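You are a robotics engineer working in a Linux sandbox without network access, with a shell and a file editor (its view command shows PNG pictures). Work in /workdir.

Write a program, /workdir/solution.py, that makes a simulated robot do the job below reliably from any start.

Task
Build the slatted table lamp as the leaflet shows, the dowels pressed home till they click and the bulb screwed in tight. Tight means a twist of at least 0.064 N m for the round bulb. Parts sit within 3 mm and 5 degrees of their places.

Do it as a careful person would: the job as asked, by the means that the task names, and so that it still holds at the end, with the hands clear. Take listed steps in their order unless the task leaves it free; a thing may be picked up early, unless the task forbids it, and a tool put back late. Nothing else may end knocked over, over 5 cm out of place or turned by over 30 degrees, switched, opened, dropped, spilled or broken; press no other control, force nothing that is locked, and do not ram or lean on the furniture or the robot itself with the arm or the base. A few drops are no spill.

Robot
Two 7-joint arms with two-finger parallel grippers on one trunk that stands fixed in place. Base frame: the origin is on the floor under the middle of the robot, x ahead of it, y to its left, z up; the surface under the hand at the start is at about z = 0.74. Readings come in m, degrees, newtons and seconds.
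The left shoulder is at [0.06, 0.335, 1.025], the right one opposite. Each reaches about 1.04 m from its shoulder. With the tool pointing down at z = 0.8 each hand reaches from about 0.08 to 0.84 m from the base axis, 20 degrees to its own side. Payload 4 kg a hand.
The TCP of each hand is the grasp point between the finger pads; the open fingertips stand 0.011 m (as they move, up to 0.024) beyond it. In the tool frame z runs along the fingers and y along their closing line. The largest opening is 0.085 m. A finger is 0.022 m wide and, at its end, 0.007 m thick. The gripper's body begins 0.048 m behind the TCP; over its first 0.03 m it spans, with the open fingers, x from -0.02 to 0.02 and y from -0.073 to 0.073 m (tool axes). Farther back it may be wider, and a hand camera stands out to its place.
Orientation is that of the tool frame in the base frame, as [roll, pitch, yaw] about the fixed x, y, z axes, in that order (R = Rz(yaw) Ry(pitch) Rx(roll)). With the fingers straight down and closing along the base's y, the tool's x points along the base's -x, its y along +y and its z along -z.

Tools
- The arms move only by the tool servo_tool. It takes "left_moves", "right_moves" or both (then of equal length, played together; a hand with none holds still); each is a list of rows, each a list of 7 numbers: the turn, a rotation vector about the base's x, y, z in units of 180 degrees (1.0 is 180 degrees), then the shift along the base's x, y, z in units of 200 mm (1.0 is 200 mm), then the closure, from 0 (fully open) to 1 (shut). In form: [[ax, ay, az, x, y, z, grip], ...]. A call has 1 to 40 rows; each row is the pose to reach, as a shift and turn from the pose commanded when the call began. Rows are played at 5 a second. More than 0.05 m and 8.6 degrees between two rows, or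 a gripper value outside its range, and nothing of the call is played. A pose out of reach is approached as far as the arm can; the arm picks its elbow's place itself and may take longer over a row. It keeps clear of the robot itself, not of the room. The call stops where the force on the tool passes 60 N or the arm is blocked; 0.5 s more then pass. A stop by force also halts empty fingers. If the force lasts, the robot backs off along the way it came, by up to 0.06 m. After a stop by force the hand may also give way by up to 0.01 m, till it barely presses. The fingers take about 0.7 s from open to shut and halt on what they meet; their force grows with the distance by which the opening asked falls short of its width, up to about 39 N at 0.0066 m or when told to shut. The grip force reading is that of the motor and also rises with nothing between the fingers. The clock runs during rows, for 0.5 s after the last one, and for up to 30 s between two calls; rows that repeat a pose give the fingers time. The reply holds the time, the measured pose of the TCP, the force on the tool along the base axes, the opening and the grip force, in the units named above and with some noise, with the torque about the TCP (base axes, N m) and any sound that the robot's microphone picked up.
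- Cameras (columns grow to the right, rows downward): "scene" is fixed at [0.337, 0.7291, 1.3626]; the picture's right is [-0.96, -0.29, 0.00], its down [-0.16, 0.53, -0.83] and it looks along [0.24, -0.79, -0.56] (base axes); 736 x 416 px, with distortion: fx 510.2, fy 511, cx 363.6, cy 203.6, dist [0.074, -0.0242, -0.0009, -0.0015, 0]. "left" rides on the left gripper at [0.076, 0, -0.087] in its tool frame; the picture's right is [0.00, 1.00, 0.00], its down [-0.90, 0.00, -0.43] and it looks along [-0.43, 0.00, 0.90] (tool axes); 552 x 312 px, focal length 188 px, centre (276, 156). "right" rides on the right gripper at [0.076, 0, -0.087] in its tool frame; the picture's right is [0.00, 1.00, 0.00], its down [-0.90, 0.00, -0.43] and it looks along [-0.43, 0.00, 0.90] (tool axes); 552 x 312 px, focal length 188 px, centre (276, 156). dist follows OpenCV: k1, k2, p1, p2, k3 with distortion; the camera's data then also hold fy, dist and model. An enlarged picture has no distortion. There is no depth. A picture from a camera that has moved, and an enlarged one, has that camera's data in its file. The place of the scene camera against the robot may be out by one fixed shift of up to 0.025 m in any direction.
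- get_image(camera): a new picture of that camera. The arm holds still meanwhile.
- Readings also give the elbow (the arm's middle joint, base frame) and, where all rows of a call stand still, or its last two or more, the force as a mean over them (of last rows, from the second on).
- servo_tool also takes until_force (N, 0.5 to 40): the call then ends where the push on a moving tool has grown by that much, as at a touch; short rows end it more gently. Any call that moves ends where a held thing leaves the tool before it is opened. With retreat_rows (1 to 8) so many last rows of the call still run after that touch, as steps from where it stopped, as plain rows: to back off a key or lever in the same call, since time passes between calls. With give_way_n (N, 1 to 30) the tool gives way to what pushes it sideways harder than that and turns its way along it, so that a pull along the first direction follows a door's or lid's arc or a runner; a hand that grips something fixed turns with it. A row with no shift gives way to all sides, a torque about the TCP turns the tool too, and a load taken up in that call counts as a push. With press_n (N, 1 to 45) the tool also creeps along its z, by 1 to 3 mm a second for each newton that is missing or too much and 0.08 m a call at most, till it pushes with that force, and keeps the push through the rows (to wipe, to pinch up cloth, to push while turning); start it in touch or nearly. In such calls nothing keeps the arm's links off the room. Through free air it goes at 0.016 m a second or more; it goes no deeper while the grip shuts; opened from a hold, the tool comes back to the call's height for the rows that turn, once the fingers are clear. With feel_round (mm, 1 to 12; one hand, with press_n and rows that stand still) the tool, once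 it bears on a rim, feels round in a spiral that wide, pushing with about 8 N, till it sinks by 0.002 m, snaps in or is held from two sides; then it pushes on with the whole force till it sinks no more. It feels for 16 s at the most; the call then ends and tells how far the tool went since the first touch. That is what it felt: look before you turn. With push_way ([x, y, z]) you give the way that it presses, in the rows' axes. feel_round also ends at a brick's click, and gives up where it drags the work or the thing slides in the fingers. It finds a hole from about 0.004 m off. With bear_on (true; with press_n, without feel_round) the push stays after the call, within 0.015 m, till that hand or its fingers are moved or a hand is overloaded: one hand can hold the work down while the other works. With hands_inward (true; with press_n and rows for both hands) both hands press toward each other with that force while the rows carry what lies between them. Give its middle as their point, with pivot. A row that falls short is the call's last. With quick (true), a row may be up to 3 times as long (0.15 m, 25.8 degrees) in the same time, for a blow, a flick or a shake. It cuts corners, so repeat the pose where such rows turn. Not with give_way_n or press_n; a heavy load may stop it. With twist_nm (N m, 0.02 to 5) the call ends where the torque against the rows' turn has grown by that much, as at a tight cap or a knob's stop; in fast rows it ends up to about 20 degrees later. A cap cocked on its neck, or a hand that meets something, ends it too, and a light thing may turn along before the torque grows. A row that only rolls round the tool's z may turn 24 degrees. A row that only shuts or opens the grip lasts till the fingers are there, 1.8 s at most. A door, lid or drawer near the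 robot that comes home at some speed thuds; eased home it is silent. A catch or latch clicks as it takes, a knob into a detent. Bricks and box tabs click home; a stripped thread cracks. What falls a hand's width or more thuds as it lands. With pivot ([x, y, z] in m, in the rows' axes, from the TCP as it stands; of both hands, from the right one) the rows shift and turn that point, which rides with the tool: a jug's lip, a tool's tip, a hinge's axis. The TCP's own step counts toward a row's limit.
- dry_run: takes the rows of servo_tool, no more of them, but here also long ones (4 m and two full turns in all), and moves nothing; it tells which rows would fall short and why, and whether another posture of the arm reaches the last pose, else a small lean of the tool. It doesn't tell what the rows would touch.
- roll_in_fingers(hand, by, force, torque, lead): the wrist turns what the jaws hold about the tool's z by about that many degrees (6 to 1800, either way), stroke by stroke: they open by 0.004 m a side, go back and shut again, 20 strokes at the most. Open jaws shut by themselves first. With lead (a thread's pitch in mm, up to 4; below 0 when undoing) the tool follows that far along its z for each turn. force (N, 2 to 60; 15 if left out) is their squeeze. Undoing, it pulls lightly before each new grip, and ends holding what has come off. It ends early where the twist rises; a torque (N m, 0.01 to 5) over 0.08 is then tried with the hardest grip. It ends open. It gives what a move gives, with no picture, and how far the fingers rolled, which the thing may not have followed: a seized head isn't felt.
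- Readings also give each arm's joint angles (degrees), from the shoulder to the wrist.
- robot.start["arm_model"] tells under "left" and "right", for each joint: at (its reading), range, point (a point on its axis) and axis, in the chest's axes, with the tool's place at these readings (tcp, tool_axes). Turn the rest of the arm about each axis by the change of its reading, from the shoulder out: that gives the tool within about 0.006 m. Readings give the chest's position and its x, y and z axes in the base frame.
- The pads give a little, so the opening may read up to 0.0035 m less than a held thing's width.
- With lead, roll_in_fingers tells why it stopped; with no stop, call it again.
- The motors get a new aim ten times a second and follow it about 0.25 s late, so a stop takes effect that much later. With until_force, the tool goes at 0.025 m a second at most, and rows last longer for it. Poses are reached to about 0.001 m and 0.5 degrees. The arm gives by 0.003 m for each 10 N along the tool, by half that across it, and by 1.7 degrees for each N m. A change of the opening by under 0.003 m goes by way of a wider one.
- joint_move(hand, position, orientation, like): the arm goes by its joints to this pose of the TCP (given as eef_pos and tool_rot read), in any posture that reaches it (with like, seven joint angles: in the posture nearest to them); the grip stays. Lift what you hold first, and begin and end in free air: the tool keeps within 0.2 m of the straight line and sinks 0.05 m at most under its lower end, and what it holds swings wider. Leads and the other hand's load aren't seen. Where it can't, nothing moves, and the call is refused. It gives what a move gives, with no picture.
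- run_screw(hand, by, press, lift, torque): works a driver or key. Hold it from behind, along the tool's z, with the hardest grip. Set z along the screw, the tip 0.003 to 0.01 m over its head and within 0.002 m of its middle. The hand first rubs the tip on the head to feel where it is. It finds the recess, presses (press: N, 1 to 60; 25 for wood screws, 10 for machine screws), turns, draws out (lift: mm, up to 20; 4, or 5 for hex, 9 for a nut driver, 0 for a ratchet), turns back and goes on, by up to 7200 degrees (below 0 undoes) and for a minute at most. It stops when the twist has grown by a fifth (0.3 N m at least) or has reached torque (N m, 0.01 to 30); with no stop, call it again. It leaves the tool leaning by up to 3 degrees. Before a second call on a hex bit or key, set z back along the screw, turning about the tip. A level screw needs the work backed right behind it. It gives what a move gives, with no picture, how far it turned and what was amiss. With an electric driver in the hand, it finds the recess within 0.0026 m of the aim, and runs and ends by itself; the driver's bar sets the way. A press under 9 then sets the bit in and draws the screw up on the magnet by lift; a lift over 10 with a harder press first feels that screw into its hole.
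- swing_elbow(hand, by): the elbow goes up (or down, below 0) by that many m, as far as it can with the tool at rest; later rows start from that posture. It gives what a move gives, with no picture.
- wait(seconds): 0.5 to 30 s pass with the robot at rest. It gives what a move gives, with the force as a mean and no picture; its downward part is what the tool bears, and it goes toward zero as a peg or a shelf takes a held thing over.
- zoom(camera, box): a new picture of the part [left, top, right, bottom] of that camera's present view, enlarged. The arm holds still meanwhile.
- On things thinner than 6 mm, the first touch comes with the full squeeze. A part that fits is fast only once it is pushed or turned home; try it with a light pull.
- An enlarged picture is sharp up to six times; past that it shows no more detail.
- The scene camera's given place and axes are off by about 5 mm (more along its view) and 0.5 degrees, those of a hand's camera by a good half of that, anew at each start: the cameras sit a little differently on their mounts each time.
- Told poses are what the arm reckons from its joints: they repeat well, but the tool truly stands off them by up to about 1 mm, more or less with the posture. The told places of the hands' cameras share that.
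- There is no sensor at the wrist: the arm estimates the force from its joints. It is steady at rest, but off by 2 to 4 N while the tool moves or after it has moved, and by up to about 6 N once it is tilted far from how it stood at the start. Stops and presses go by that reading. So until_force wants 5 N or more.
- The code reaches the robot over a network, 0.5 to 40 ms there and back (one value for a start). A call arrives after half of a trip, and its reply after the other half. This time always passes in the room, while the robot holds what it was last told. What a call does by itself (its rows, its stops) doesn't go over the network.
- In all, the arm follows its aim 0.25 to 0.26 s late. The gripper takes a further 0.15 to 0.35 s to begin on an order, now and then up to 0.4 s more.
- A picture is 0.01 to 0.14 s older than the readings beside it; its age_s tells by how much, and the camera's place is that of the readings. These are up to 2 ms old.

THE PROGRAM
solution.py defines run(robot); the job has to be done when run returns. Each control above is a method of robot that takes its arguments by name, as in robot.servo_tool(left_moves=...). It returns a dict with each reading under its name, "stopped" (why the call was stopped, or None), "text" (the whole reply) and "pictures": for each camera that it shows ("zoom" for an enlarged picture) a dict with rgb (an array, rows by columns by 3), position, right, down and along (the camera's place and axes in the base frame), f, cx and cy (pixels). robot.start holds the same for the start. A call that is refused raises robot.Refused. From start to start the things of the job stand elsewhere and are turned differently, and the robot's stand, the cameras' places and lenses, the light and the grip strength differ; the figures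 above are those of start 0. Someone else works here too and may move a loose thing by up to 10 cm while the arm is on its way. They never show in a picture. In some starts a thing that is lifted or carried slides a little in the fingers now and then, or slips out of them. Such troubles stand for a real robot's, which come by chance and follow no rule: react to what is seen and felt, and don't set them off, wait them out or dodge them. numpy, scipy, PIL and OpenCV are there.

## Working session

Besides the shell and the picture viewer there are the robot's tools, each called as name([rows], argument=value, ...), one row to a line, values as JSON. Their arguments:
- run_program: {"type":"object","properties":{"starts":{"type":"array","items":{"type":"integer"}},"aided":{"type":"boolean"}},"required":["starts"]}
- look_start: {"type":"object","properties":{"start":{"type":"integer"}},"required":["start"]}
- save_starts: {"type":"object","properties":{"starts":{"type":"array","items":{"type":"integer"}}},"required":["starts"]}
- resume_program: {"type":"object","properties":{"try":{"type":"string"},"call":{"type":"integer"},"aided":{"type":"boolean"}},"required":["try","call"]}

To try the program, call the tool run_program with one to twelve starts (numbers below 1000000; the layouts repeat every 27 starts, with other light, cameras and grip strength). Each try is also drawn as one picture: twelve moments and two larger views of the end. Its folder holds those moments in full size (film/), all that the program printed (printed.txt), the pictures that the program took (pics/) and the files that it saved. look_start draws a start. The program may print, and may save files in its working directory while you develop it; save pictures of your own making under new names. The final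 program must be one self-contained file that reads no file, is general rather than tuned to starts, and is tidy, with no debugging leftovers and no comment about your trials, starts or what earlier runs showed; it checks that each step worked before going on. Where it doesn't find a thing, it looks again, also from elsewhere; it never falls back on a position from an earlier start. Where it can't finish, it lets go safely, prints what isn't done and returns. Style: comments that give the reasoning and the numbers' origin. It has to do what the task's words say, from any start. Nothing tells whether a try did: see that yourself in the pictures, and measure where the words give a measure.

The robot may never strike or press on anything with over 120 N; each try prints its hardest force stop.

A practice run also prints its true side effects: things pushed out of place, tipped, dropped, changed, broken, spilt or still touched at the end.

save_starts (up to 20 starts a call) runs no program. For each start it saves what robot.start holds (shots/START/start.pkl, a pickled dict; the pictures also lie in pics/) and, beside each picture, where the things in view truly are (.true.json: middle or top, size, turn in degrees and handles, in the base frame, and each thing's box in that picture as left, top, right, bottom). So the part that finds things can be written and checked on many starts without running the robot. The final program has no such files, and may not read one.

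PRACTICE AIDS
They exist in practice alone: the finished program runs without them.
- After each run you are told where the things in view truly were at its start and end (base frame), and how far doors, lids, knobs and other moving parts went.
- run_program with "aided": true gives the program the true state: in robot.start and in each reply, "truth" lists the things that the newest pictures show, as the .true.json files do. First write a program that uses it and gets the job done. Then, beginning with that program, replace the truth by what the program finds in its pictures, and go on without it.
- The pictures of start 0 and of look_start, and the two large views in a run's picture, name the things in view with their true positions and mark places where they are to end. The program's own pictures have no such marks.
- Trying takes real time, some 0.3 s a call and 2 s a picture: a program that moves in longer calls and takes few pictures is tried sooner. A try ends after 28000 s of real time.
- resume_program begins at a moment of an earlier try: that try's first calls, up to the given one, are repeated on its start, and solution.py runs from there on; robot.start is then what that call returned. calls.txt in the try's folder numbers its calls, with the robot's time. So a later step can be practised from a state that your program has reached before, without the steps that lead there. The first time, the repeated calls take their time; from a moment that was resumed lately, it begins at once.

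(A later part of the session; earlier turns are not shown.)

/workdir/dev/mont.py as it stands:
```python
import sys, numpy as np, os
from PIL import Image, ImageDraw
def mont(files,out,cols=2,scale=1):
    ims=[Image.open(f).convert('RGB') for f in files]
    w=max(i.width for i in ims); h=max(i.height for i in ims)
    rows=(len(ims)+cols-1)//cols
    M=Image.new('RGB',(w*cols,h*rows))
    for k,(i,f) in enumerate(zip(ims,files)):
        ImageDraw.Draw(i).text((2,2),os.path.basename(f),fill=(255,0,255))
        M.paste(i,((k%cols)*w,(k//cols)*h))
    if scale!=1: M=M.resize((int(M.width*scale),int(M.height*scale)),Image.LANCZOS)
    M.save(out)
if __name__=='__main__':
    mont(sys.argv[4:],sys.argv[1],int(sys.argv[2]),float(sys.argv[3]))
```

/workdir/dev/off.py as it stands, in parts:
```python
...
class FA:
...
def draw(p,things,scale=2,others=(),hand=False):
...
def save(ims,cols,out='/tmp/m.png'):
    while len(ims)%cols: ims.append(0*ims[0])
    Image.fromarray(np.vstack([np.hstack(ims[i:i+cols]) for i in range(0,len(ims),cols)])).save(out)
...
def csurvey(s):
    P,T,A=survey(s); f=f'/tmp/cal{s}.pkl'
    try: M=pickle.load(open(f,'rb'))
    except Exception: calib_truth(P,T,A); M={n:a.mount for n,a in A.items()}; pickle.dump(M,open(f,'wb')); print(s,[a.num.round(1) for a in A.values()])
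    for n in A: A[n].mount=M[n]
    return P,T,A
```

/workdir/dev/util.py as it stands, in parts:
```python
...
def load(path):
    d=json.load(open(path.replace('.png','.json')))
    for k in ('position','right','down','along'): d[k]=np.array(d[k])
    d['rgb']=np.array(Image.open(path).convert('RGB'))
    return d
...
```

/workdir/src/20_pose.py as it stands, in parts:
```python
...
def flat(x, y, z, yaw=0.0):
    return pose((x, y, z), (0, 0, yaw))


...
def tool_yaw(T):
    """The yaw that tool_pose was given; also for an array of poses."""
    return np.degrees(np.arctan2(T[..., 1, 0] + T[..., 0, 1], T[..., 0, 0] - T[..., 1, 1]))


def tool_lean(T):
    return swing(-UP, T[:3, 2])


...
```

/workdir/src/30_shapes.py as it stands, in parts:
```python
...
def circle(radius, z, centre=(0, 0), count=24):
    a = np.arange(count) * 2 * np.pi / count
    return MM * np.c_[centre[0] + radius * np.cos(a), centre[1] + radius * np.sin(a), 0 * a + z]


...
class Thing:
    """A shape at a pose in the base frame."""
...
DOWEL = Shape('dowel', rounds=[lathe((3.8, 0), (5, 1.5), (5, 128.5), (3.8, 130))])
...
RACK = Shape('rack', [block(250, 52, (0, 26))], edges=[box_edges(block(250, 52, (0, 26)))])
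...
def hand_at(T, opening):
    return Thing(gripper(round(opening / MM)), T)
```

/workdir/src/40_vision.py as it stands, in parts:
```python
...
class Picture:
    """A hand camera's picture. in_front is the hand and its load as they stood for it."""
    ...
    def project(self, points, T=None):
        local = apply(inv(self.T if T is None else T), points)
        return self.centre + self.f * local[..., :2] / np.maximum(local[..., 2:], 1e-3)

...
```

run_program(starts=[0], aided=true)

```text
start 0: the program ran to its end; ended at 1235 s after 781 calls; force stops 0; side effects: none; picture: runs/009_start0/film.png
truly, at the start (base frame, m): lamp base middle [0.7, -0.104, 0.768], turned 177.0 degrees; tube shade middle [0.639, 0.061, 0.792], turned 121.0 degrees; long slat middle [0.372, 0.142, 0.751], turned -164.0 degrees; long slat middle [0.561, 0.246, 0.751], turned -60.0 degrees; short slat middle [0.348, -0.256, 0.751], turned 94.0 degrees; short slat middle [0.549, -0.208, 0.751], turned -91.0 degrees; long slat middle [0.405, -0.028, 0.751], turned -40.0 degrees; long slat middle [0.683, 0.197, 0.751], turned 103.0 degrees; short slat middle [0.473, -0.238, 0.751], turned 114.0 degrees; short slat middle [0.42, -0.38, 0.751], turned 166.0 degrees; lamp frame middle [0.721, -0.312, 0.749], turned 91.0 degrees; beech dowel middle [0.77, 0.33, 0.811], turned 180.0 degrees; beech dowel middle [0.77, 0.29, 0.811], turned 180.0 degrees; beech dowel middle [0.77, 0.25, 0.811], turned 180.0 degrees; beech dowel middle [0.77, 0.21, 0.811], turned 180.0 degrees; round bulb middle [0.731, 0.05, 0.776], turned -82.0 degrees
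truly, at the end (base frame, m): lamp base middle [0.513, 0.018, 0.768], turned 174.0 degrees; tube shade middle [0.639, 0.061, 0.792], turned 121.0 degrees; long slat middle [0.372, 0.142, 0.751], turned -164.0 degrees; long slat middle [0.561, 0.246, 0.751], turned -60.0 degrees; short slat middle [0.348, -0.256, 0.751], turned 94.0 degrees; short slat middle [0.549, -0.208, 0.751], turned -91.0 degrees; long slat middle [0.381, 0.36, 0.751], turned -30.0 degrees; long slat middle [0.683, 0.197, 0.751], turned 103.0 degrees; short slat middle [0.473, -0.238, 0.751], turned 114.0 degrees; short slat middle [0.42, -0.38, 0.751], turned 166.0 degrees; lamp frame middle [0.721, -0.312, 0.749], turned 91.0 degrees; beech dowel middle [0.77, 0.33, 0.811], turned 180.0 degrees; beech dowel middle [0.77, 0.29, 0.811], turned 180.0 degrees; beech dowel middle [0.77, 0.249, 0.811], turned 178.0 degrees; beech dowel middle [0.443, -0.021, 0.815], turned 128.0 degrees; round bulb middle [0.731, 0.05, 0.776], turned -82.0 degrees
Trying again: the dowel does not enter.
Trying again: the dowel does not enter.
Trying again: the dowel lies otherwise than planned for.
Trying again: the dowel does not enter.
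Trying again: the dowel does not enter.
Trying again: the dowel does not enter.
Trying again: something has been moved.
Trying again: something has been moved.
Trying again: the dowel does not enter.
Trying again: the dowel does not enter.
Trying again: the dowel does not enter.
Trying again: something has been moved.
Trying again: something has been moved.
Stopped, because a step kept failing. Not fitted: dowel, dowel, dowel, dowel, bulb, tube shade, long slat, long slat, short slat, short slat, long slat, long slat, short slat, short slat, frame.
calls 781 pics 153 t 1235 real 948 cpu 26
```

```bash
cd /workdir; grep -v '^ *[0-9]* *[0-9.]* *\. [lr][0-9]* ' runs/009_start0/log.txt | cut -c1-230 | head -90
```

```text
   0    0.0  > survey
  15   34.1   DISC 1 wanted 4 pics 0.9s: base[ 703 -103  768]
  27   61.9   CAL left share 0.88 [0.8 1.2 3.7] [-0.07, 0.15, 0.11] err [-0.4 -0.4 -0. ] yaw 0.1 tilt 0.0/0
  42   91.7   DISC 1 wanted 4 pics 0.8s:
  54  110.7   DISC 1 wanted 8 pics 1.0s: base[ 700 -105  768]
  66  136.9   CAL right share 0.92 [ 0.4  1.2 -6.1] [-0.01, -0.04, -0.01] err [-0.7 -0.4  0. ] yaw 0.0 tilt 0.0/0
  66  136.9   DISC 17 wanted 12 pics 6.1s: base[ 700 -104  768] rack[770 240 753] frame[ 721 -312  749] tube shade[640  61 792] long slat[373 142 751] long slat[683 197 751] long slat[406 -27 751] long slat[561 246 751] short slat
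  92  188.8   DISC 4 wanted 8 pics 0.5s: dowel[770 209 811] dowel[770 249 811]
  92  188.8  > choose_site
  92  188.8  < choose_site [480.   0. 740.]y0 cpu 0.4
  92  188.8  > relocate long slat[406. -27. 751.]
  92  188.8   > pick left long slat at [405.8 -27.  751. ] grip [-42.    0.   28.2] lean 0/0 yaw -40/-30 spare 14
  95  195.9    DISC 2 wanted 1 pics 0.2s:
  97  197.9    FIT measure long slat share 0.98 n 117 moved [-1.2 -0.7  0. ] [0.  0.  0.1] err [-0.4  0.3  0. ] yaw -0.2 tilt 0.0/0
  97  197.9    FIT measure long slat share 0.50 n 110 moved [-0.5 -0.   0. ] [0. 0. 0.] err [0.3 1.  1. ] yaw -0.2 tilt 90.0/0
  98  202.7    . l21u6 [436.2 -54.8 818. ] [180.   0. -40.] F [-0.3 -0.5 -1.2] w38.0 j7 -22 
 101  205.3    FIT measure long slat share 0.90 n 115 moved [-0.1  0.   0. ] [0. 0. 0.] err [-0.5  0.3  0. ] yaw -0.2 tilt 0.0/0
 101  205.3    FIT measure long slat share 0.49 n 95 moved [0.5 0.5 0. ] [0. 0. 0.] err [0.1 0.8 1. ] yaw -0.2 tilt 90.0/0
 102  208.3    . l12u6 [436.2 -54.6 768.2] [-180.    0.  -40.] F [-0.9 -0.6  0.1] w38.0 j7 -23 
 106  214.1   > put_down [380. 360. 740.]y150
 110  221.6    DISC 2 wanted 1 pics 0.2s:
 111  221.6    FIT measure_load long slat share 0.92 n 60 moved [-0.8  0.7 -1. ] [ 0.1  0.6 -0.2] err [-1.   0.5 -0.3] yaw 0.1 tilt 0.6/0
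 112  228.0    . l28u6 [417.2 338.5 799.9] [-180.   -1.  -30.] F [-1.4 -2.9  1.3] w23.9 j7 12 
 115  234.1    . l15u6 [417.3 338.4 769.4] [-180.   -0.  -30.] F [ 0.3 -2.2  2.9] w23.9 j7 10 
 115  234.1    > release
 117  237.1  > pick right base at [ 700.4 -104.2  768. ] grip [ 0.   0.  59.8] lean 0/0 yaw 45/48 spare 14
 123  249.3   DISC 2 wanted 1 pics 0.2s:
 125  251.3   FIT measure base share 0.89 n 218 moved [-1.1  0.   0. ] [ 0.  0. -0.] err [-0.7 -0.2 -0. ] yaw 0.0 tilt 0.0/0
 126  254.9   . r15u6 [ 699.7 -104.2  849.1] [-180.    0.   45.] F [ 0.1 -0.7  0.9] w48.4 j7 7 
 129  257.5   FIT measure base share 0.91 n 201 moved [-0.1 -0.2  0. ] [ 0.  0. -0.] err [-0.8 -0.4 -0. ] yaw 0.0 tilt 0.0/0
 130  260.5   . r12u6 [ 699.1 -104.5  799.9] [-180.    0.   45.] F [-0.4 -0.2  0.8] w48.4 j7 5 
 134  266.8  > put_down [480.   0. 740.]y180
 139  274.4   DISC 2 wanted 1 pics 0.2s:
 140  274.4   FIT measure_load base share 0.90 n 159 moved [-0.1 -0.3 -0.6] [-0.5  0.2  2.1] err [-0.3 -0.4 -0.5] yaw 0.1 tilt 0.4/1
 141  280.8   . r28u6 [480.1   0.5 830.3] [-180.   -1.   46.] F [ 0.4  0.  -7.5] w34.8 j7 -32 
 144  286.9   . r15u6 [480.1   0.  800. ] [-180.   -1.   46.] F [ 1.  -1.3 -4.1] w34.8 j7 -33 
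 144  286.9   > release
 146  290.2  ===== STEP 0 dowel
 146  290.2  > inspect dowel
 151  296.2   FIT measure_lamp base share 0.91 n 246 moved [-0.4  0.3  0. ] [0.  0.  0.3] err [-0.4 -0.7  0. ] yaw 0.3 tilt 0.0/0
 151  296.2   FIT inspect dowel share 0.16 n 56 moved [ 0.   0.  -7.9] [0. 0. 0.] err [-225.6 -164.3   -3.9] tilt 0.0/0
 151  296.2  > bring dowel
 151  296.2   > pick left dowel at [770.1 209.2 811. ] grip [ -2.2   0.6 123.9] lean 10/10 yaw -15/-45 spare 14
 156  308.9    DISC 2 wanted 1 pics 0.3s: dowel[770 329 811] dowel[774 281 811]
 158  310.8    FIT measure dowel share 1.00 n 55 moved [-0.5 -0.1  0. ] [0. 0. 0.] err [-0.5 -0.9 -0. ] tilt 0.0/0
 159  313.7    . l12u6 [758.6 212.6 919.3] [180. -10. -15.] F [-0.5 -1.3  0.1] w23.9 j7 0 
 162  316.4    FIT measure dowel share 1.00 n 55 moved [-0.3  0.2  0. ] [0. 0. 0.] err [-0.7 -0.7 -0. ] tilt 0.0/0
 163  319.5    . l13u6 [767.  210.3 869.6] [180. -10. -15.] F [-0.3 -1.1  0.9] w23.9 j7 -0 
 167  325.3   > insert dowel [-65. -45.  10.]y150 0.0000
 172  333.4    FIT measure_load dowel share 0.97 n 40 moved [ 1.5 -1.8  5.1] [0.7 0.7 0. ] err [ 1.  -1.4  4.7] tilt 0.8/0
 172  333.4    FIT measure_lamp base share 0.91 n 236 moved [0.1 0.1 0. ] [0. 0. 0.] err [-0.3 -0.5  0. ] yaw 0.4 tilt 0.0/0
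 173  339.7    . l29u6 [540.8  50.4 889.5] [180. -11. -45.] F [ 0.4 -1.3  0.3] w9.9 j7 3 
 174  339.7    FIT measure_load dowel share 1.00 n 40 moved [ 0.2 -0.1 -1.1] [-0.  -0.1  0.1] err [ 0.5 -1.7  4.6] tilt 0.2/1
 174  339.7    FIT measure_lamp base share 0.75 n 191 moved [0.3 0.  0. ] [0.  0.  0.1] err [-0.  -0.5  0. ] yaw 0.4 tilt 0.0/0
 177  343.9    . l9u6 [541.6  50.3 887.6] [180. -11. -45.] F [ 0.7 -1.1 -0.3] w9.9 j7 2 STOP stopped in row 5 (left hand): the force on the tool changed by as much as was asked; the commanded pose now lies on the row's line, as fa
 182  350.0    FIT measure_load dowel share 1.00 n 42 moved [ 1.4 -1.1  5.1] [0.6 0.5 0.1] err [ 2.  -2.6  9.2] tilt 0.7/1
 182  350.0    FIT measure_lamp base share 0.92 n 237 moved [ 0.1 -0.1  0. ] [ 0.  0. -0.] err [ 0.1 -0.6  0. ] yaw 0.4 tilt 0.0/0
 183  356.3    . l29u6 [540.1  52.2 887.8] [180. -12. -45.] F [ 0.  -1.3  3.6] w9.9 j7 4 
 184  356.3    FIT measure_load dowel share 0.81 n 42 moved [ 1.3 -0.9  1.7] [ 0.1 -0.4  0. ] err [ 3.3 -3.8 10.9] tilt 0.6/2
 184  356.3    FIT measure_lamp base share 0.74 n 190 moved [0.  0.1 0. ] [0. 0. 0.] err [ 0.1 -0.5  0. ] yaw 0.4 tilt 0.0/0
 187  360.6    . l9u6 [538.3  53.1 879.5] [-180.  -11.  -44.] F [ 1.1  1.1 -1.8] w9.9 j7 2 STOP stopped in row 5 (left hand): the force on the tool changed by as much as was asked; the commanded pose now lies on the row's line, as
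 192  366.6    FIT measure_load dowel share 1.00 n 42 moved [-2.   1.6 -7. ] [-2.1 -1.9 -0. ] err [ 0.8 -0.9  3.8] tilt 2.6/3
 192  366.6    FIT measure_lamp base share 0.91 n 236 moved [-3.2 -0.1  0. ] [0.  0.  1.1] err [-0.1 -0.6  0. ] yaw -0.4 tilt 0.0/0
 193  372.6    . l27u6 [537.6  50.8 891.8] [180.  -9. -43.] F [-1.2  0.9  0.1] w9.9 j7 2 
 194  372.6    FIT measure_load dowel share 0.98 n 42 moved [ 0.7 -0.8  2. ] [0.3 0.4 0. ] err [ 1.2 -2.4  5.6] tilt 0.4/1
 194  372.6    FIT measure_lamp base share 0.76 n 198 moved [-0.1  0.1  0. ] [0. 0. 0.] err [-0.2 -0.4  0. ] yaw -0.4 tilt 0.0/0
 197  377.5    . l9u6 [538.2  51.9 879.5] [180.  -9. -43.] F [ 0.3 -0.4  0.6] w9.9 j7 2 STOP stopped in row 9 (left hand): the force on the tool changed by as much as was asked; the commanded pose now lies on the row's line, as fa
 202  383.5    FIT measure_load dowel share 1.00 n 42 moved [ 1.  -0.8  2.3] [0.3 0.4 0. ] err [ 2.  -2.5  8.5] tilt 0.4/1
 202  383.5    FIT measure_lamp base share 0.92 n 241 moved [-0.3  0.3  0. ] [0.  0.  0.5] err [-0.5 -0.1  0. ] yaw 0.1 tilt 0.0/0
 203  389.9    . l29u6 [534.9  53.5 888.4] [-180.  -10.  -43.] F [ 0.5 -0.1  5.2] w9.9 j7 2 
 204  389.9    FIT measure_load dowel share 1.00 n 44 moved [-0.6  0.4 -2.8] [-1. -1.  0.] err [ 1.9 -2.2  5.8] tilt 1.5/2
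 204  389.9    FIT measure_lamp base share 0.75 n 191 moved [-0.4  0.3  0. ] [0.  0.  0.1] err [-0.9  0.2  0. ] yaw 0.2 tilt 0.0/0
 207  393.8    . l9u6 [533.6  52.8 889.2] [180.  -8. -43.] F [ 2.6 -0.6  1.9] w9.9 j7 2 STOP stopped in row 3 (left hand): the force on the tool changed by as much as was asked; the commanded pose now lies on the row's line, as fa
 212  399.8    FIT measure_load dowel share 0.98 n 44 moved [ 0.8 -0.8  0.8] [-0.8 -1.1  0. ] err [ 1.7 -2.   6.4] tilt 1.6/3
 212  399.8    FIT measure_lamp base share 0.93 n 246 moved [ 0.2 -0.2  0. ] [ 0.  0. -0.] err [-0.6 -0.   0. ] yaw 0.2 tilt 0.0/0
 213  405.9    . l28u6 [536.   51.8 889.1] [-180.   -7.  -43.] F [-1.3 -1.4  0.3] w9.9 j7 2 
 214  405.9    FIT measure_load dowel share 1.00 n 44 moved [ 1.4 -1.2  4. ] [0.6 0.9 0. ] err [ 3.2 -3.1 10. ] tilt 1.0/1
 214  405.9    FIT measure_lamp base share 0.80 n 198 moved [-0.4  0.3  0. ] [0. 0. 0.] err [-1.   0.2  0. ] yaw 0.2 tilt 0.0/0
 217  410.3    . l8u6 [534.   56.1 879.1] [180.  -7. -43.] F [-0.5 -2.3 -0.7] w9.9 j7 3 STOP stopped in row 6 (left hand): the force on the tool changed by as much as was asked; the commanded pose now lies on the row's line, as fa
 222  416.4    FIT measure_load dowel share 1.00 n 44 moved [ 0.5 -0.2 -2.5] [-1.8 -1.9  0. ] err [ 1.9 -2.7  7.3] tilt 2.7/5
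 222  416.4    FIT measure_lamp base share 0.08 n 245 moved [ 5.8 12.5  0. ] [ 0.   0.  -2.3] err [-31.2  -4.3   0. ] yaw 5.9 tilt 0.0/0
 222  416.4    > lose base[476.   1. 768.]
 222  416.4    !! Trouble the dowel does not enter
 222  416.4  > recover
 222  416.4   > put_down [769.3 209.3 746. ]y0
 226  422.3    DISC 1 wanted 1 pics 0.6s: base[514  18 768]
 227  422.3    FIT measure_load dowel share 1.00 n 48 moved [-3.7  0.6 -7.8] [-0.7 -2.2 -0.1] err [-1.  -0.1 -0.5] tilt 8.1/8
 228  428.7    . l26u6 [769.2 208.9 900.9] [180.  -3. -15.] F [ 0.7 -1.9 -1. ] w9.9 j7 5 
 231  434.8    . l15u6 [770.2 209.6 870.2] [180.  -3. -15.] F [ 1.1 -1.1  3.4] w9.9 j7 4 
 231  434.8    > release
```

```bash
cd /workdir/runs/009_start0 && python3 ../../dev/mont.py /tmp/m.png 2 0.7 f0162_measure_dowel.jpg f0172_measure_load_dowel.jpg f0174_measure_load_dowel.jpg f0174_measure_lamp_base.jpg; sed -n '/^ 163 /,/^ 192 /p' log.txt | cut -c1-150
```

```text
 163  319.5    . l13u6 [767.  210.3 869.6] [180. -10. -15.] F [-0.3 -1.1  0.9] w23.9 j7 -0 
 164  320.8    . l4 [767.1 210.2 869.8] [180. -10. -15.] F [ 0.4 -0.6  0.7] w23.9 j7 -0 
 165  322.1    . l4 [767.1 209.8 870.1] [-179.  -10.  -15.] F [ 0.3 -1.   1.2] w23.9 j7 -1 
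 166  323.8    . l3 [767.  209.8 870. ] [-179.  -10.  -15.] F [-0.3 -1.   0.9] w9.9 j7 -1 
 167  325.3    . l5 [767.2 209.4 900.5] [-179.  -10.  -15.] F [-1.1 -0.6  0.1] w9.9 j7 -0 
 167  325.3   > insert dowel [-65. -45.  10.]y150 0.0000
 168  327.4    . l8 [ 766.9  209.7 1023.4] [-179.  -12.  -15.] F [-0.6 -1.3 -0.2] w9.9 j7 2 
 169  329.4    . l7 [ 660.1  209.4 1024.1] [-179.  -12.  -15.] F [-0.8 -1.3  0.2] w9.9 j7 -4 
 170  332.1    . l11 [ 542.8   47.  1023.3] [180. -10. -44.] F [-1.   0.7 -0.5] w9.9 j7 5 
 171  333.4    . l4 [ 542.7   47.2 1024.5] [180. -10. -44.] F [0.  0.8 0.3] w9.9 j7 5 
 172  333.4    FIT measure_load dowel share 0.97 n 40 moved [ 1.5 -1.8  5.1] [0.7 0.7 0. ] err [ 1.  -1.4  4.7] tilt 0.8/0
 172  333.4    FIT measure_lamp base share 0.91 n 236 moved [0.1 0.1 0. ] [0. 0. 0.] err [-0.3 -0.5  0. ] yaw 0.4 tilt 0.0/0
 173  339.7    . l29u6 [540.8  50.4 889.5] [180. -11. -45.] F [ 0.4 -1.3  0.3] w9.9 j7 3 
 174  339.7    FIT measure_load dowel share 1.00 n 40 moved [ 0.2 -0.1 -1.1] [-0.  -0.1  0.1] err [ 0.5 -1.7  4.6] tilt 0.2/1
 174  339.7    FIT measure_lamp base share 0.75 n 191 moved [0.3 0.  0. ] [0.  0.  0.1] err [-0.  -0.5  0. ] yaw 0.4 tilt 0.0/0
 175  341.1    . l4 [540.7  49.9 890.8] [-180.  -11.  -44.] F [-0.1  0.   0.1] w9.9 j7 2 
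 176  342.4    . l4 [540.8  50.  890.5] [180. -11. -45.] F [ 0.3 -1.5 -0.9] w9.9 j7 3 
 177  343.9    . l9u6 [541.6  50.3 887.6] [180. -11. -45.] F [ 0.7 -1.1 -0.3] w9.9 j7 2 STOP stopped in row 5 (left hand): the force on the tool chang
 178  346.1    . l8 [ 541.    50.7 1020. ] [180. -11. -45.] F [ 0.9 -1.9  1.3] w9.9 j7 6 
 179  347.4    . l4 [ 541.1   49.7 1019.9] [180. -11. -45.] F [ 0.2 -1.5  1.4] w9.9 j7 6 
 180  348.6    . l4 [ 541.1   49.7 1020. ] [180. -11. -45.] F [ 0.1 -2.   0.9] w9.9 j7 6 
 181  350.0    . l4 [ 540.6   50.7 1019.9] [180. -11. -45.] F [-0.5 -1.7  0.6] w9.9 j7 6 
 182  350.0    FIT measure_load dowel share 1.00 n 42 moved [ 1.4 -1.1  5.1] [0.6 0.5 0.1] err [ 2.  -2.6  9.2] tilt 0.7/1
 182  350.0    FIT measure_lamp base share 0.92 n 237 moved [ 0.1 -0.1  0. ] [ 0.  0. -0.] err [ 0.1 -0.6  0. ] yaw 0.4 tilt 0.0/0
 183  356.3    . l29u6 [540.1  52.2 887.8] [180. -12. -45.] F [ 0.  -1.3  3.6] w9.9 j7 4 
 184  356.3    FIT measure_load dowel share 0.81 n 42 moved [ 1.3 -0.9  1.7] [ 0.1 -0.4  0. ] err [ 3.3 -3.8 10.9] tilt 0.6/2
 184  356.3    FIT measure_lamp base share 0.74 n 190 moved [0.  0.1 0. ] [0. 0. 0.] err [ 0.1 -0.5  0. ] yaw 0.4 tilt 0.0/0
 185  357.7    . l4 [539.1  52.8 883.7] [180. -12. -45.] F [ 2.3 -1.5  3.5] w9.9 j7 3 
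 186  359.0    . l4 [537.8  53.3 883.7] [-180.  -12.  -45.] F [ 2.4 -1.9  3.6] w9.9 j7 3 
 187  360.6    . l9u6 [538.3  53.1 879.5] [-180.  -11.  -44.] F [ 1.1  1.1 -1.8] w9.9 j7 2 STOP stopped in row 5 (left hand): the force on the tool ch
 188  362.7    . l8 [ 535.3   52.2 1013.5] [179. -11. -45.] F [-1.  -1.9 -1.4] w9.9 j7 7 
 189  364.0    . l4 [ 538.8   53.6 1012.9] [180. -11. -44.] F [ 0.5 -2.6 -0.1] w9.9 j7 6 
 190  365.3    . l4 [ 538.    52.2 1012.8] [-180.  -12.  -44.] F [ 0.3 -0.6  0.2] w9.9 j7 6 
 191  366.6    . l4 [ 538.2   52.2 1012.8] [180. -11. -45.] F [-0.2 -0.3 -0.3] w9.9 j7 7 
 192  366.6    FIT measure_load dowel share 1.00 n 42 moved [-2.   1.6 -7. ] [-2.1 -1.9 -0. ] err [ 0.8 -0.9  3.8] tilt 2.6/3
```

View /tmp/m.png

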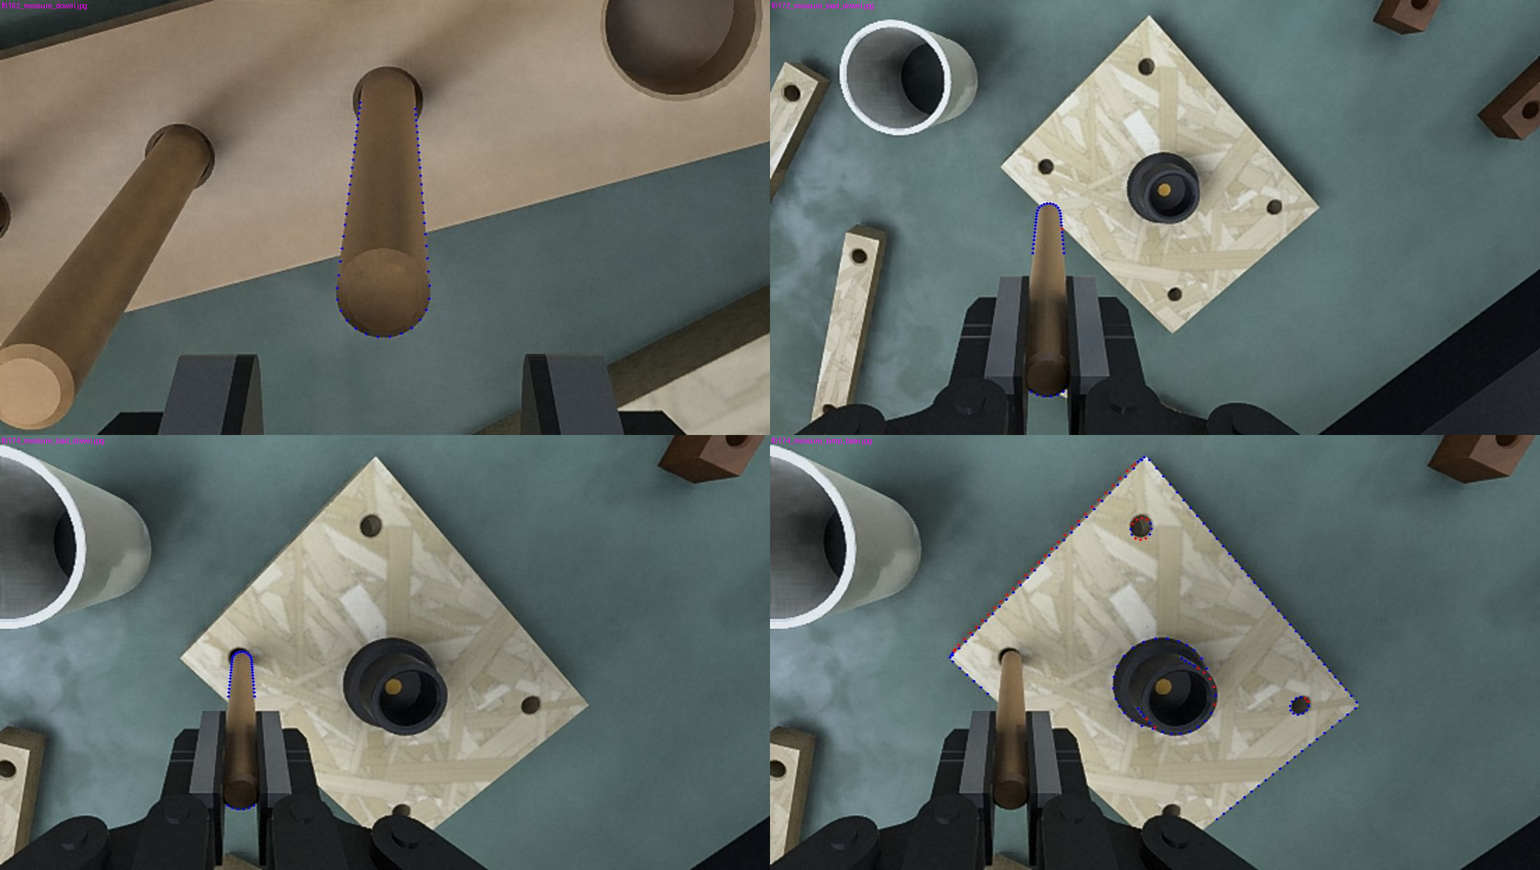

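```bash
cd /workdir/runs/009_start0 && ls | grep -v jpg; ls pics | head -12; ls pics | wc -l; cat pics/$(ls pics | grep json | sed -n 8p) | head -c 700; echo; head -8 calls.txt | cut -c1-200; du -sh .; df -h /workdir | tail -1; grep -n 'DISC\|lose\|!!' log.txt | cut -c1-200 | sed -n 10,50p
```

```text
calls.txt
film
film.png
log.txt
pics
printed.txt
solution.py
state0.pkl
000_left.json
000_left.png
000_right.json
000_right.png
000_scene.json
000_scene.png
008_left.json
008_left.png
012_left.json
012_left.png
015_left.json
015_left.png
312
{"position": [0.5912, -0.0518, 1.1595], "right": [-0.7895, -0.5982, -0.1378], "down": [-0.6104, 0.7888, 0.073], "along": [0.0651, 0.1417, -0.9878], "f": 502.7, "cx": 273.6, "cy": 336.9, "age_s": 0.102}
1 8.6 s servo_tool
2 9.9 s servo_tool
3 11.0 s servo_tool
4 19.5 s servo_tool
5 20.8 s servo_tool
6 20.8 s get_image
7 24.1 s servo_tool
8 25.4 s servo_tool
51M	.
/dev/vda        252G  1.7G   80G   3% /
152: 156  308.9    DISC 2 wanted 1 pics 0.3s: dowel[770 329 811] dowel[774 281 811]
231: 222  416.4    > lose base[476.   1. 768.]
232: 222  416.4    !! Trouble the dowel does not enter
238: 226  422.3    DISC 1 wanted 1 pics 0.6s: base[514  18 768]
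320: 294  537.8    > lose dowel[443. -22. 819.]
331: 301  547.8    DISC 1 wanted 1 pics 0.2s:
386: 348  610.1    !! Trouble the dowel does not enter
393: 353  618.4    DISC 1 wanted 1 pics 0.2s:
399: 358  630.4    !! Trouble the dowel did not come down to the table
402: 360  633.2   > lose dowel[770. 249. 816.]
414: 368  647.3    DISC 2 wanted 1 pics 0.2s: dowel[770 249 811] dowel[ 335 -107  745]
417: 370  649.1    !! Trouble the dowel lies otherwise than planned for
478: 421  714.4    !! Trouble the dowel does not enter
552: 484  804.1    !! Trouble the dowel does not enter
559: 489  812.3    > lose dowel[ 335. -107.  745.]
560: 489  812.3    DISC 1 wanted 1 pics 0.2s: dowel[337 -92 745]
628: 547  893.4    !! Trouble the dowel does not enter
639: 556  912.2    !! Trouble the dowel did not come down to the table
642: 558  914.9   > lose dowel[770. 249. 816.]
656: 568  931.4    > lose dowel[337. -92. 745.]
657: 568  931.4    DISC 2 wanted 1 pics 0.3s: dowel[ 341 -107  745] dowel[769 249 811]
658: 568  931.4    !! Trouble something has been moved
665: 572  935.9    > lose dowel[ 341. -107.  745.]
666: 572  935.9    DISC 1 wanted 1 pics 0.2s: dowel[342 -91 745]
667: 572  935.9    !! Trouble something has been moved
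728: 623 1001.8    !! Trouble the dowel does not enter
802: 686 1091.0    !! Trouble the dowel does not enter
876: 749 1180.3    !! Trouble the dowel does not enter
888: 759 1200.2    !! Trouble the dowel did not come down to the table
891: 761 1202.9   > lose dowel[770. 249. 816.]
905: 771 1219.5    > lose dowel[342. -91. 745.]
906: 771 1219.5    DISC 2 wanted 1 pics 0.2s: dowel[ 341 -107  745] dowel[770 249 811]
907: 771 1219.5    !! Trouble something has been moved
914: 775 1223.9    > lose dowel[ 341. -107.  745.]
915: 775 1223.9    DISC 1 wanted 1 pics 0.2s: dowel[340 -96 745]
916: 775 1223.9    !! Trouble something has been moved
```

```bash
cd /workdir && cat >> dev/off.py <<'E'
import json, os
LENS=np.eye(4); LENS[:3,3]=(0.076,0,-0.087); LENS[:3,:3]=np.transpose([(0,1,0),(-0.9026,0,-0.4305),(-0.4305,0,0.9026)])
def rawpics(run,mounts=None,w=0.085):
    A={'left':FA(),'right':FA()}; P=[]
    for k,m in zip(A,mounts or []): A[k].mount=m
    for f in sorted(glob.glob(f'/workdir/runs/{run}/pics/*.json'),key=lambda f:int(os.path.basename(f).split('_')[0])):
        nm=os.path.basename(f)[:-5].split('_')[1]
        if nm not in A or os.path.basename(f).startswith('000'): continue
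        d=json.load(open(f)); d['rgb']=np.array(Image.open(f[:-4]+'png').convert('RGB')); d.setdefault('f',188); d.setdefault('cx',276); d.setdefault('cy',156)
        p=Picture(d,A[nm],[]); p.in_front=[hand_at(p.told@inv(LENS),w)]; p.file=f; P.append(p)
    return P
E
cat > /tmp/t.py <<'E'
exec(open('/workdir/dev/off.py').read())
S=pickle.load(open('/workdir/runs/009_start0/state0.pkl','rb'))
P=rawpics('009_start0',S['mounts'])[:20]
print([os.path.basename(p.file) for p in P]); print(open(P[0].file).read())
D=[Thing(DOWEL,flat(.77,y,.746)) for y in (.21,.25,.29,.33)]; R=Thing(RACK,flat(.77,.24,.74,90))
save([draw(p,D+[R],1.4,hand=True) for p in P[:4]+P[-3:-2]+P[-2:-1]],2)
E
python3 /tmp/t.py
```

```text
['008_left.json', '012_left.json', '015_left.json', '019_left.json', '043_right.json', '047_right.json', '050_right.json', '054_right.json', '058_right.json', '062_right.json', '065_right.json', '069_right.json', '089_right.json', '092_right.json', '096_right.json', '099_right.json', '105_left.json', '109_left.json', '112_left.json', '116_left.json']
{"position": [0.4944, 0.3295, 1.1099], "right": [0.0019, -1.0, -0.0037], "down": [-0.9026, -0.0034, 0.4303], "along": [-0.4303, 0.0025, -0.9026], "f": 187.7, "cx": 276.0, "cy": 156.0, "age_s": 0.074}
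```

View /tmp/m.png

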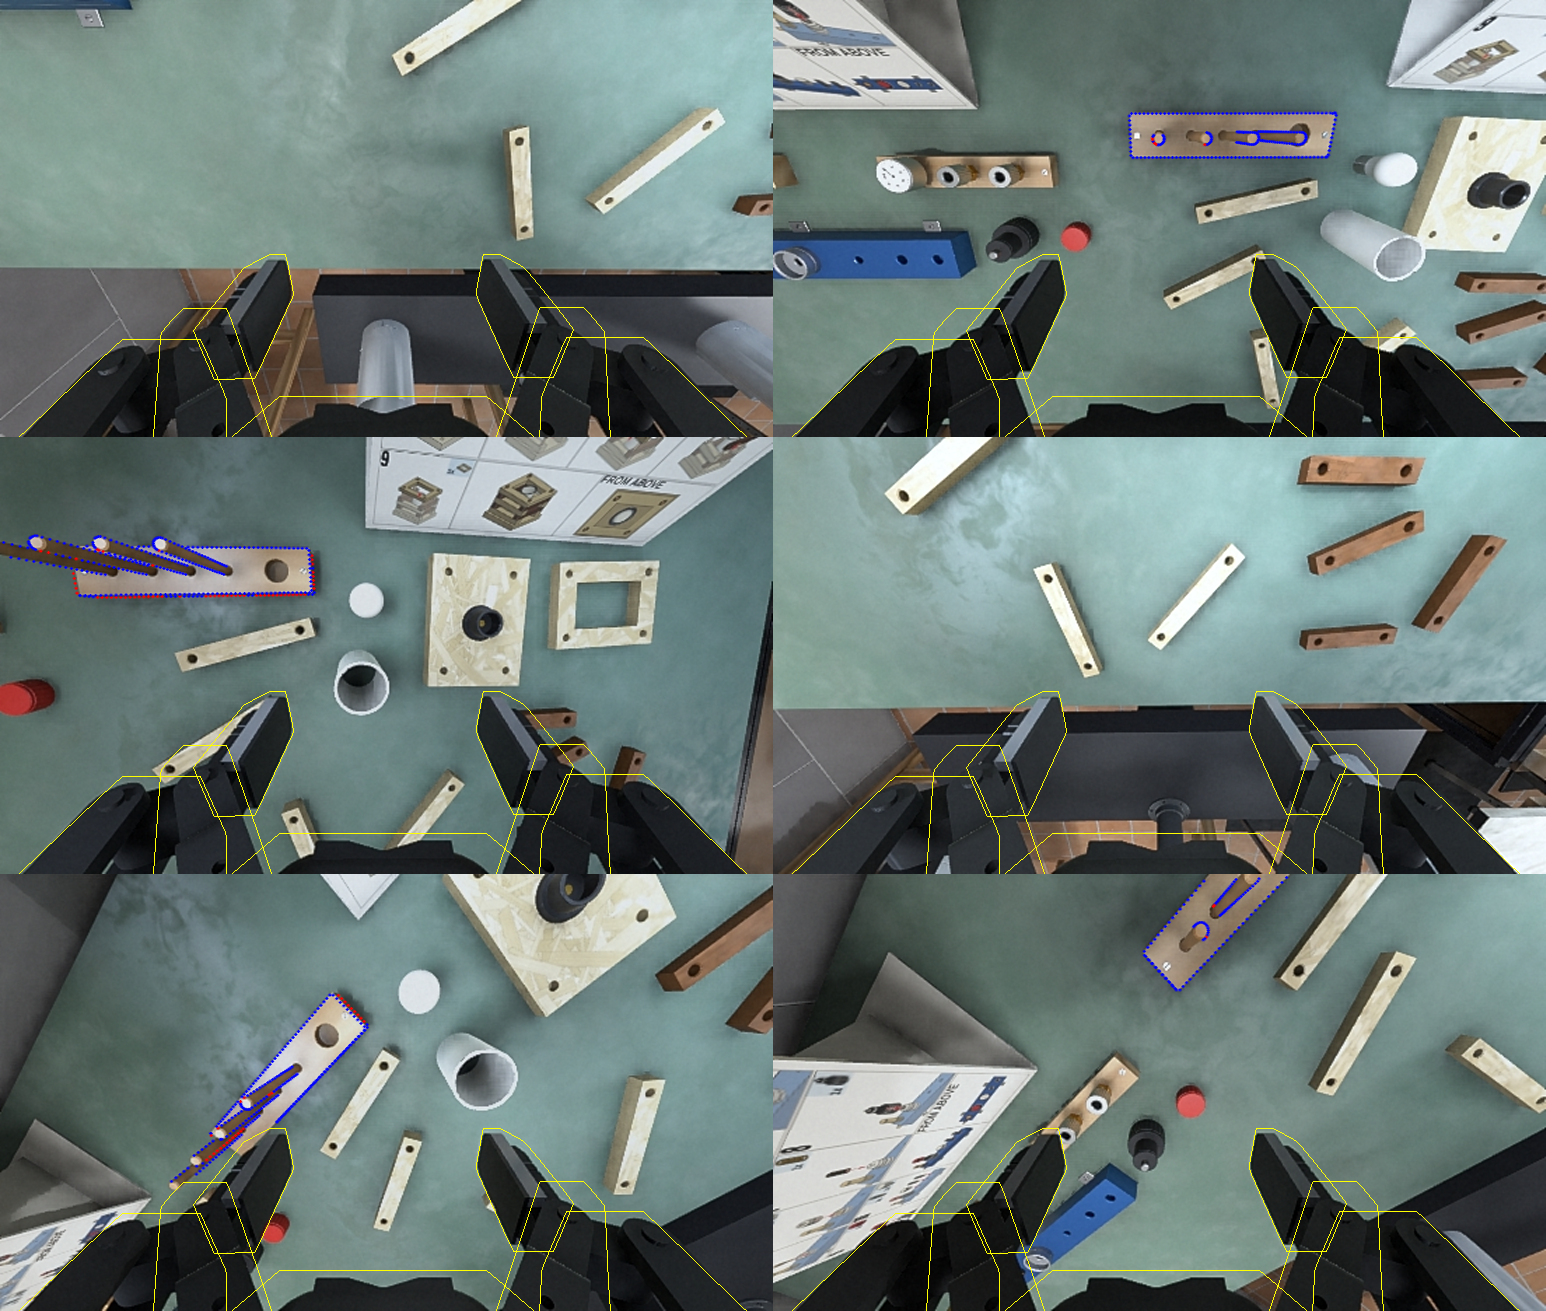

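```bash
cd /workdir && cat > /tmp/t.py <<'E'
exec(open('/workdir/dev/off.py').read())
P,T,A=csurvey(27)
for p in P[::2]: print(p.told[:3,3].round(3), tool_lean(p.in_front[0].T).round(), round(tool_yaw(p.in_front[0].T)))
P=rawpics('009_start0')
for p in P[:8]: print(p.told[:3,3].round(3), tool_lean(p.in_front[0].T).round(), round(tool_yaw(p.in_front[0].T)))
E
python3 /tmp/t.py; cat /tmp/a.py; ls runs/009_start0/pics | grep png | tr '\n' ' ' | cut -c1-900
```

```text
[0.493 0.299 1.111] [ 0. -0.  0.] 0
[0.69  0.306 1.11 ] [ -1. -16.   0.] 0
[0.625 0.084 1.11 ] [-12. -25.   0.] 0
[ 0.494 -0.     1.11 ] [ 0. -0.  0.] 0
[ 0.494 -0.45   1.11 ] [-0. -0.  0.] 0
[ 0.685 -0.432  1.11 ] [ -3. -17.   0.] 0
[ 0.667 -0.184  1.109] [  5. -19.   0.] 0
[ 0.494 -0.152  1.11 ] [ 0. -0.  0.] 0
[0.494 0.33  1.11 ] [ 0. -0.  0.] 0
[0.779 0.33  1.11 ] [-0. -7.  0.] 0
[0.711 0.072 1.109] [ -8. -18.   0.] 0
[0.495 0.02  1.11 ] [-0.  0.  0.] 0
[ 0.494 -0.171  1.11 ] [-0. -0.  0.] 0
[ 0.758 -0.186  1.11 ] [  2. -10.   0.] 0
[ 0.763 -0.468  1.11 ] [ -2. -10.   0.] 0
[ 0.494 -0.48   1.11 ] [-0.  0.  0.] 0
exec(open('/workdir/dev/off.py').read())
KIT=[BASE,RACK,FRAME,TUBE,BULB]+[DOWEL,LONG,SHORT]*4
W={}
for s in range(27,39):
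    P,T,A=csurvey(s); P=P[::2]; t0=time.time()
    F=discover(KIT,P,[],np.zeros((0,3))); dt=time.time()-t0
    bad=[(f.name,f.middle.round(3).tolist(),round(f.T[2,2],1)) for f in F if f.shape is not RACK and not(any(o.shape is f.shape and norm(o.middle-f.middle)<0.002 for o in T) and f.T[2,2]>0.9)]
    C=map_clutter(P,F)
    extra=discover(KIT,P,F,C)
    # take all away and find again with all postures
    again=discover([f.shape for f in F if f.shape is not RACK],P,[f for f in F if f.shape is RACK],C)
    bad2=[(f.name,f.middle.round(3).tolist(),round(f.T[2,2],1)) for f in again if not(any(o.shape is f.shape and norm(o.middle-f.middle)<0.002 for o in T) and f.T[2,2]>0.9)]
    print(s,len(F),len(again),round(dt,1),'bad',bad,'extra',[(f.name,f.middle[:2].round(2).tolist(),round(f.T[2,2])) for f in extra],'again',bad2)
    print('   miss',[(o.name,o.middle[:2]) for o in T if not any(o.shape is f.shape and norm(o.middle-f.middle)<0.002 for f in F)]) if len(F)<17 else 0
    W[s]=([(f.name,f.T) for f in T+[f for f in F if f.shape is RACK]],C)
pickle.dump(W,open('/tmp/worlds.pkl','wb'))
000_left.png 000_right.png 000_scene.png 008_left.png 012_left.png 015_left.png 019_left.png 023_zoom.png 027_zoom.png 031_zoom.png 035_zoom.png 043_right.png 047_right.png 050_right.png 054_right.png 058_right.png 062_right.png 065_right.png 069_right.png 073_zoom.png 077_zoom.png 081_zoom.png 085_zoom.png 089_right.png 092_right.png 096_right.png 099_right.png 105_left.png 109_left.png 112_left.png 116_left.png 119_left.png 122_zoom.png 126_zoom.png 137_left.png 138_zoom.png 152_right.png 154_zoom.png 158_zoom.png 169_right.png 170_zoom.png 183_zoom.png 188_left.png 190_zoom.png 195_zoom.png 206_zoom.png 208_zoom.png 217_zoom.png 219_zoom.png 227_zoom.png 230_zoom.png 238_zoom.png 240_zoom.png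 249_zoom.png 251_zoom.png 260_zoom.png 264_left.png 265_zoom.png 279_left.png 281_zoom.png 285_zoom.png 296_zoom.png 298_zoom.png 307_zoom.png 309_zoom.png 317_zoom.png 319_zoom.png 328_zoom.png 
```

```bash
cd /workdir && cat > /tmp/t.py <<'E'
exec(open('/workdir/dev/off.py').read())
S=pickle.load(open('/workdir/runs/009_start0/state0.pkl','rb'))
P=rawpics('009_start0',S['mounts'],0.024)
for i,p in enumerate(P): print(i,os.path.basename(p.file),p.told[:3,3].round(2),end=' | ')
ims=[]
for p in P[-2:]:
    im=draw(p,[],2); q=p.project(np.array([.341,-.107,.745])); cv2.circle(im,np.int32(q*2),12,(255,0,0),1); ims+=[im,cv2.resize(np.uint8(127+127*p.foreground),None,fx=2,fy=2)[...,None].repeat(3,2)]
save(ims[2:],1)
E
python3 /tmp/t.py | tail -c 400
```

```text
] | 35 603_left.json [0.82 0.24 1.12] | 36 621_left.json [0.81 0.28 1.07] | 37 625_left.json [0.81 0.24 1.07] | 38 629_left.json [0.81 0.24 1.07] | 39 682_left.json [0.82 0.23 1.12] | 40 694_left.json [0.81 0.24 1.07] | 41 747_left.json [0.82 0.24 1.12] | 42 758_left.json [0.81 0.24 1.07] | 43 811_left.json [0.82 0.24 1.12] | 44 829_left.json [0.81 0.28 1.07] | 45 833_left.json [0.81 0.24 1.07] | 
```

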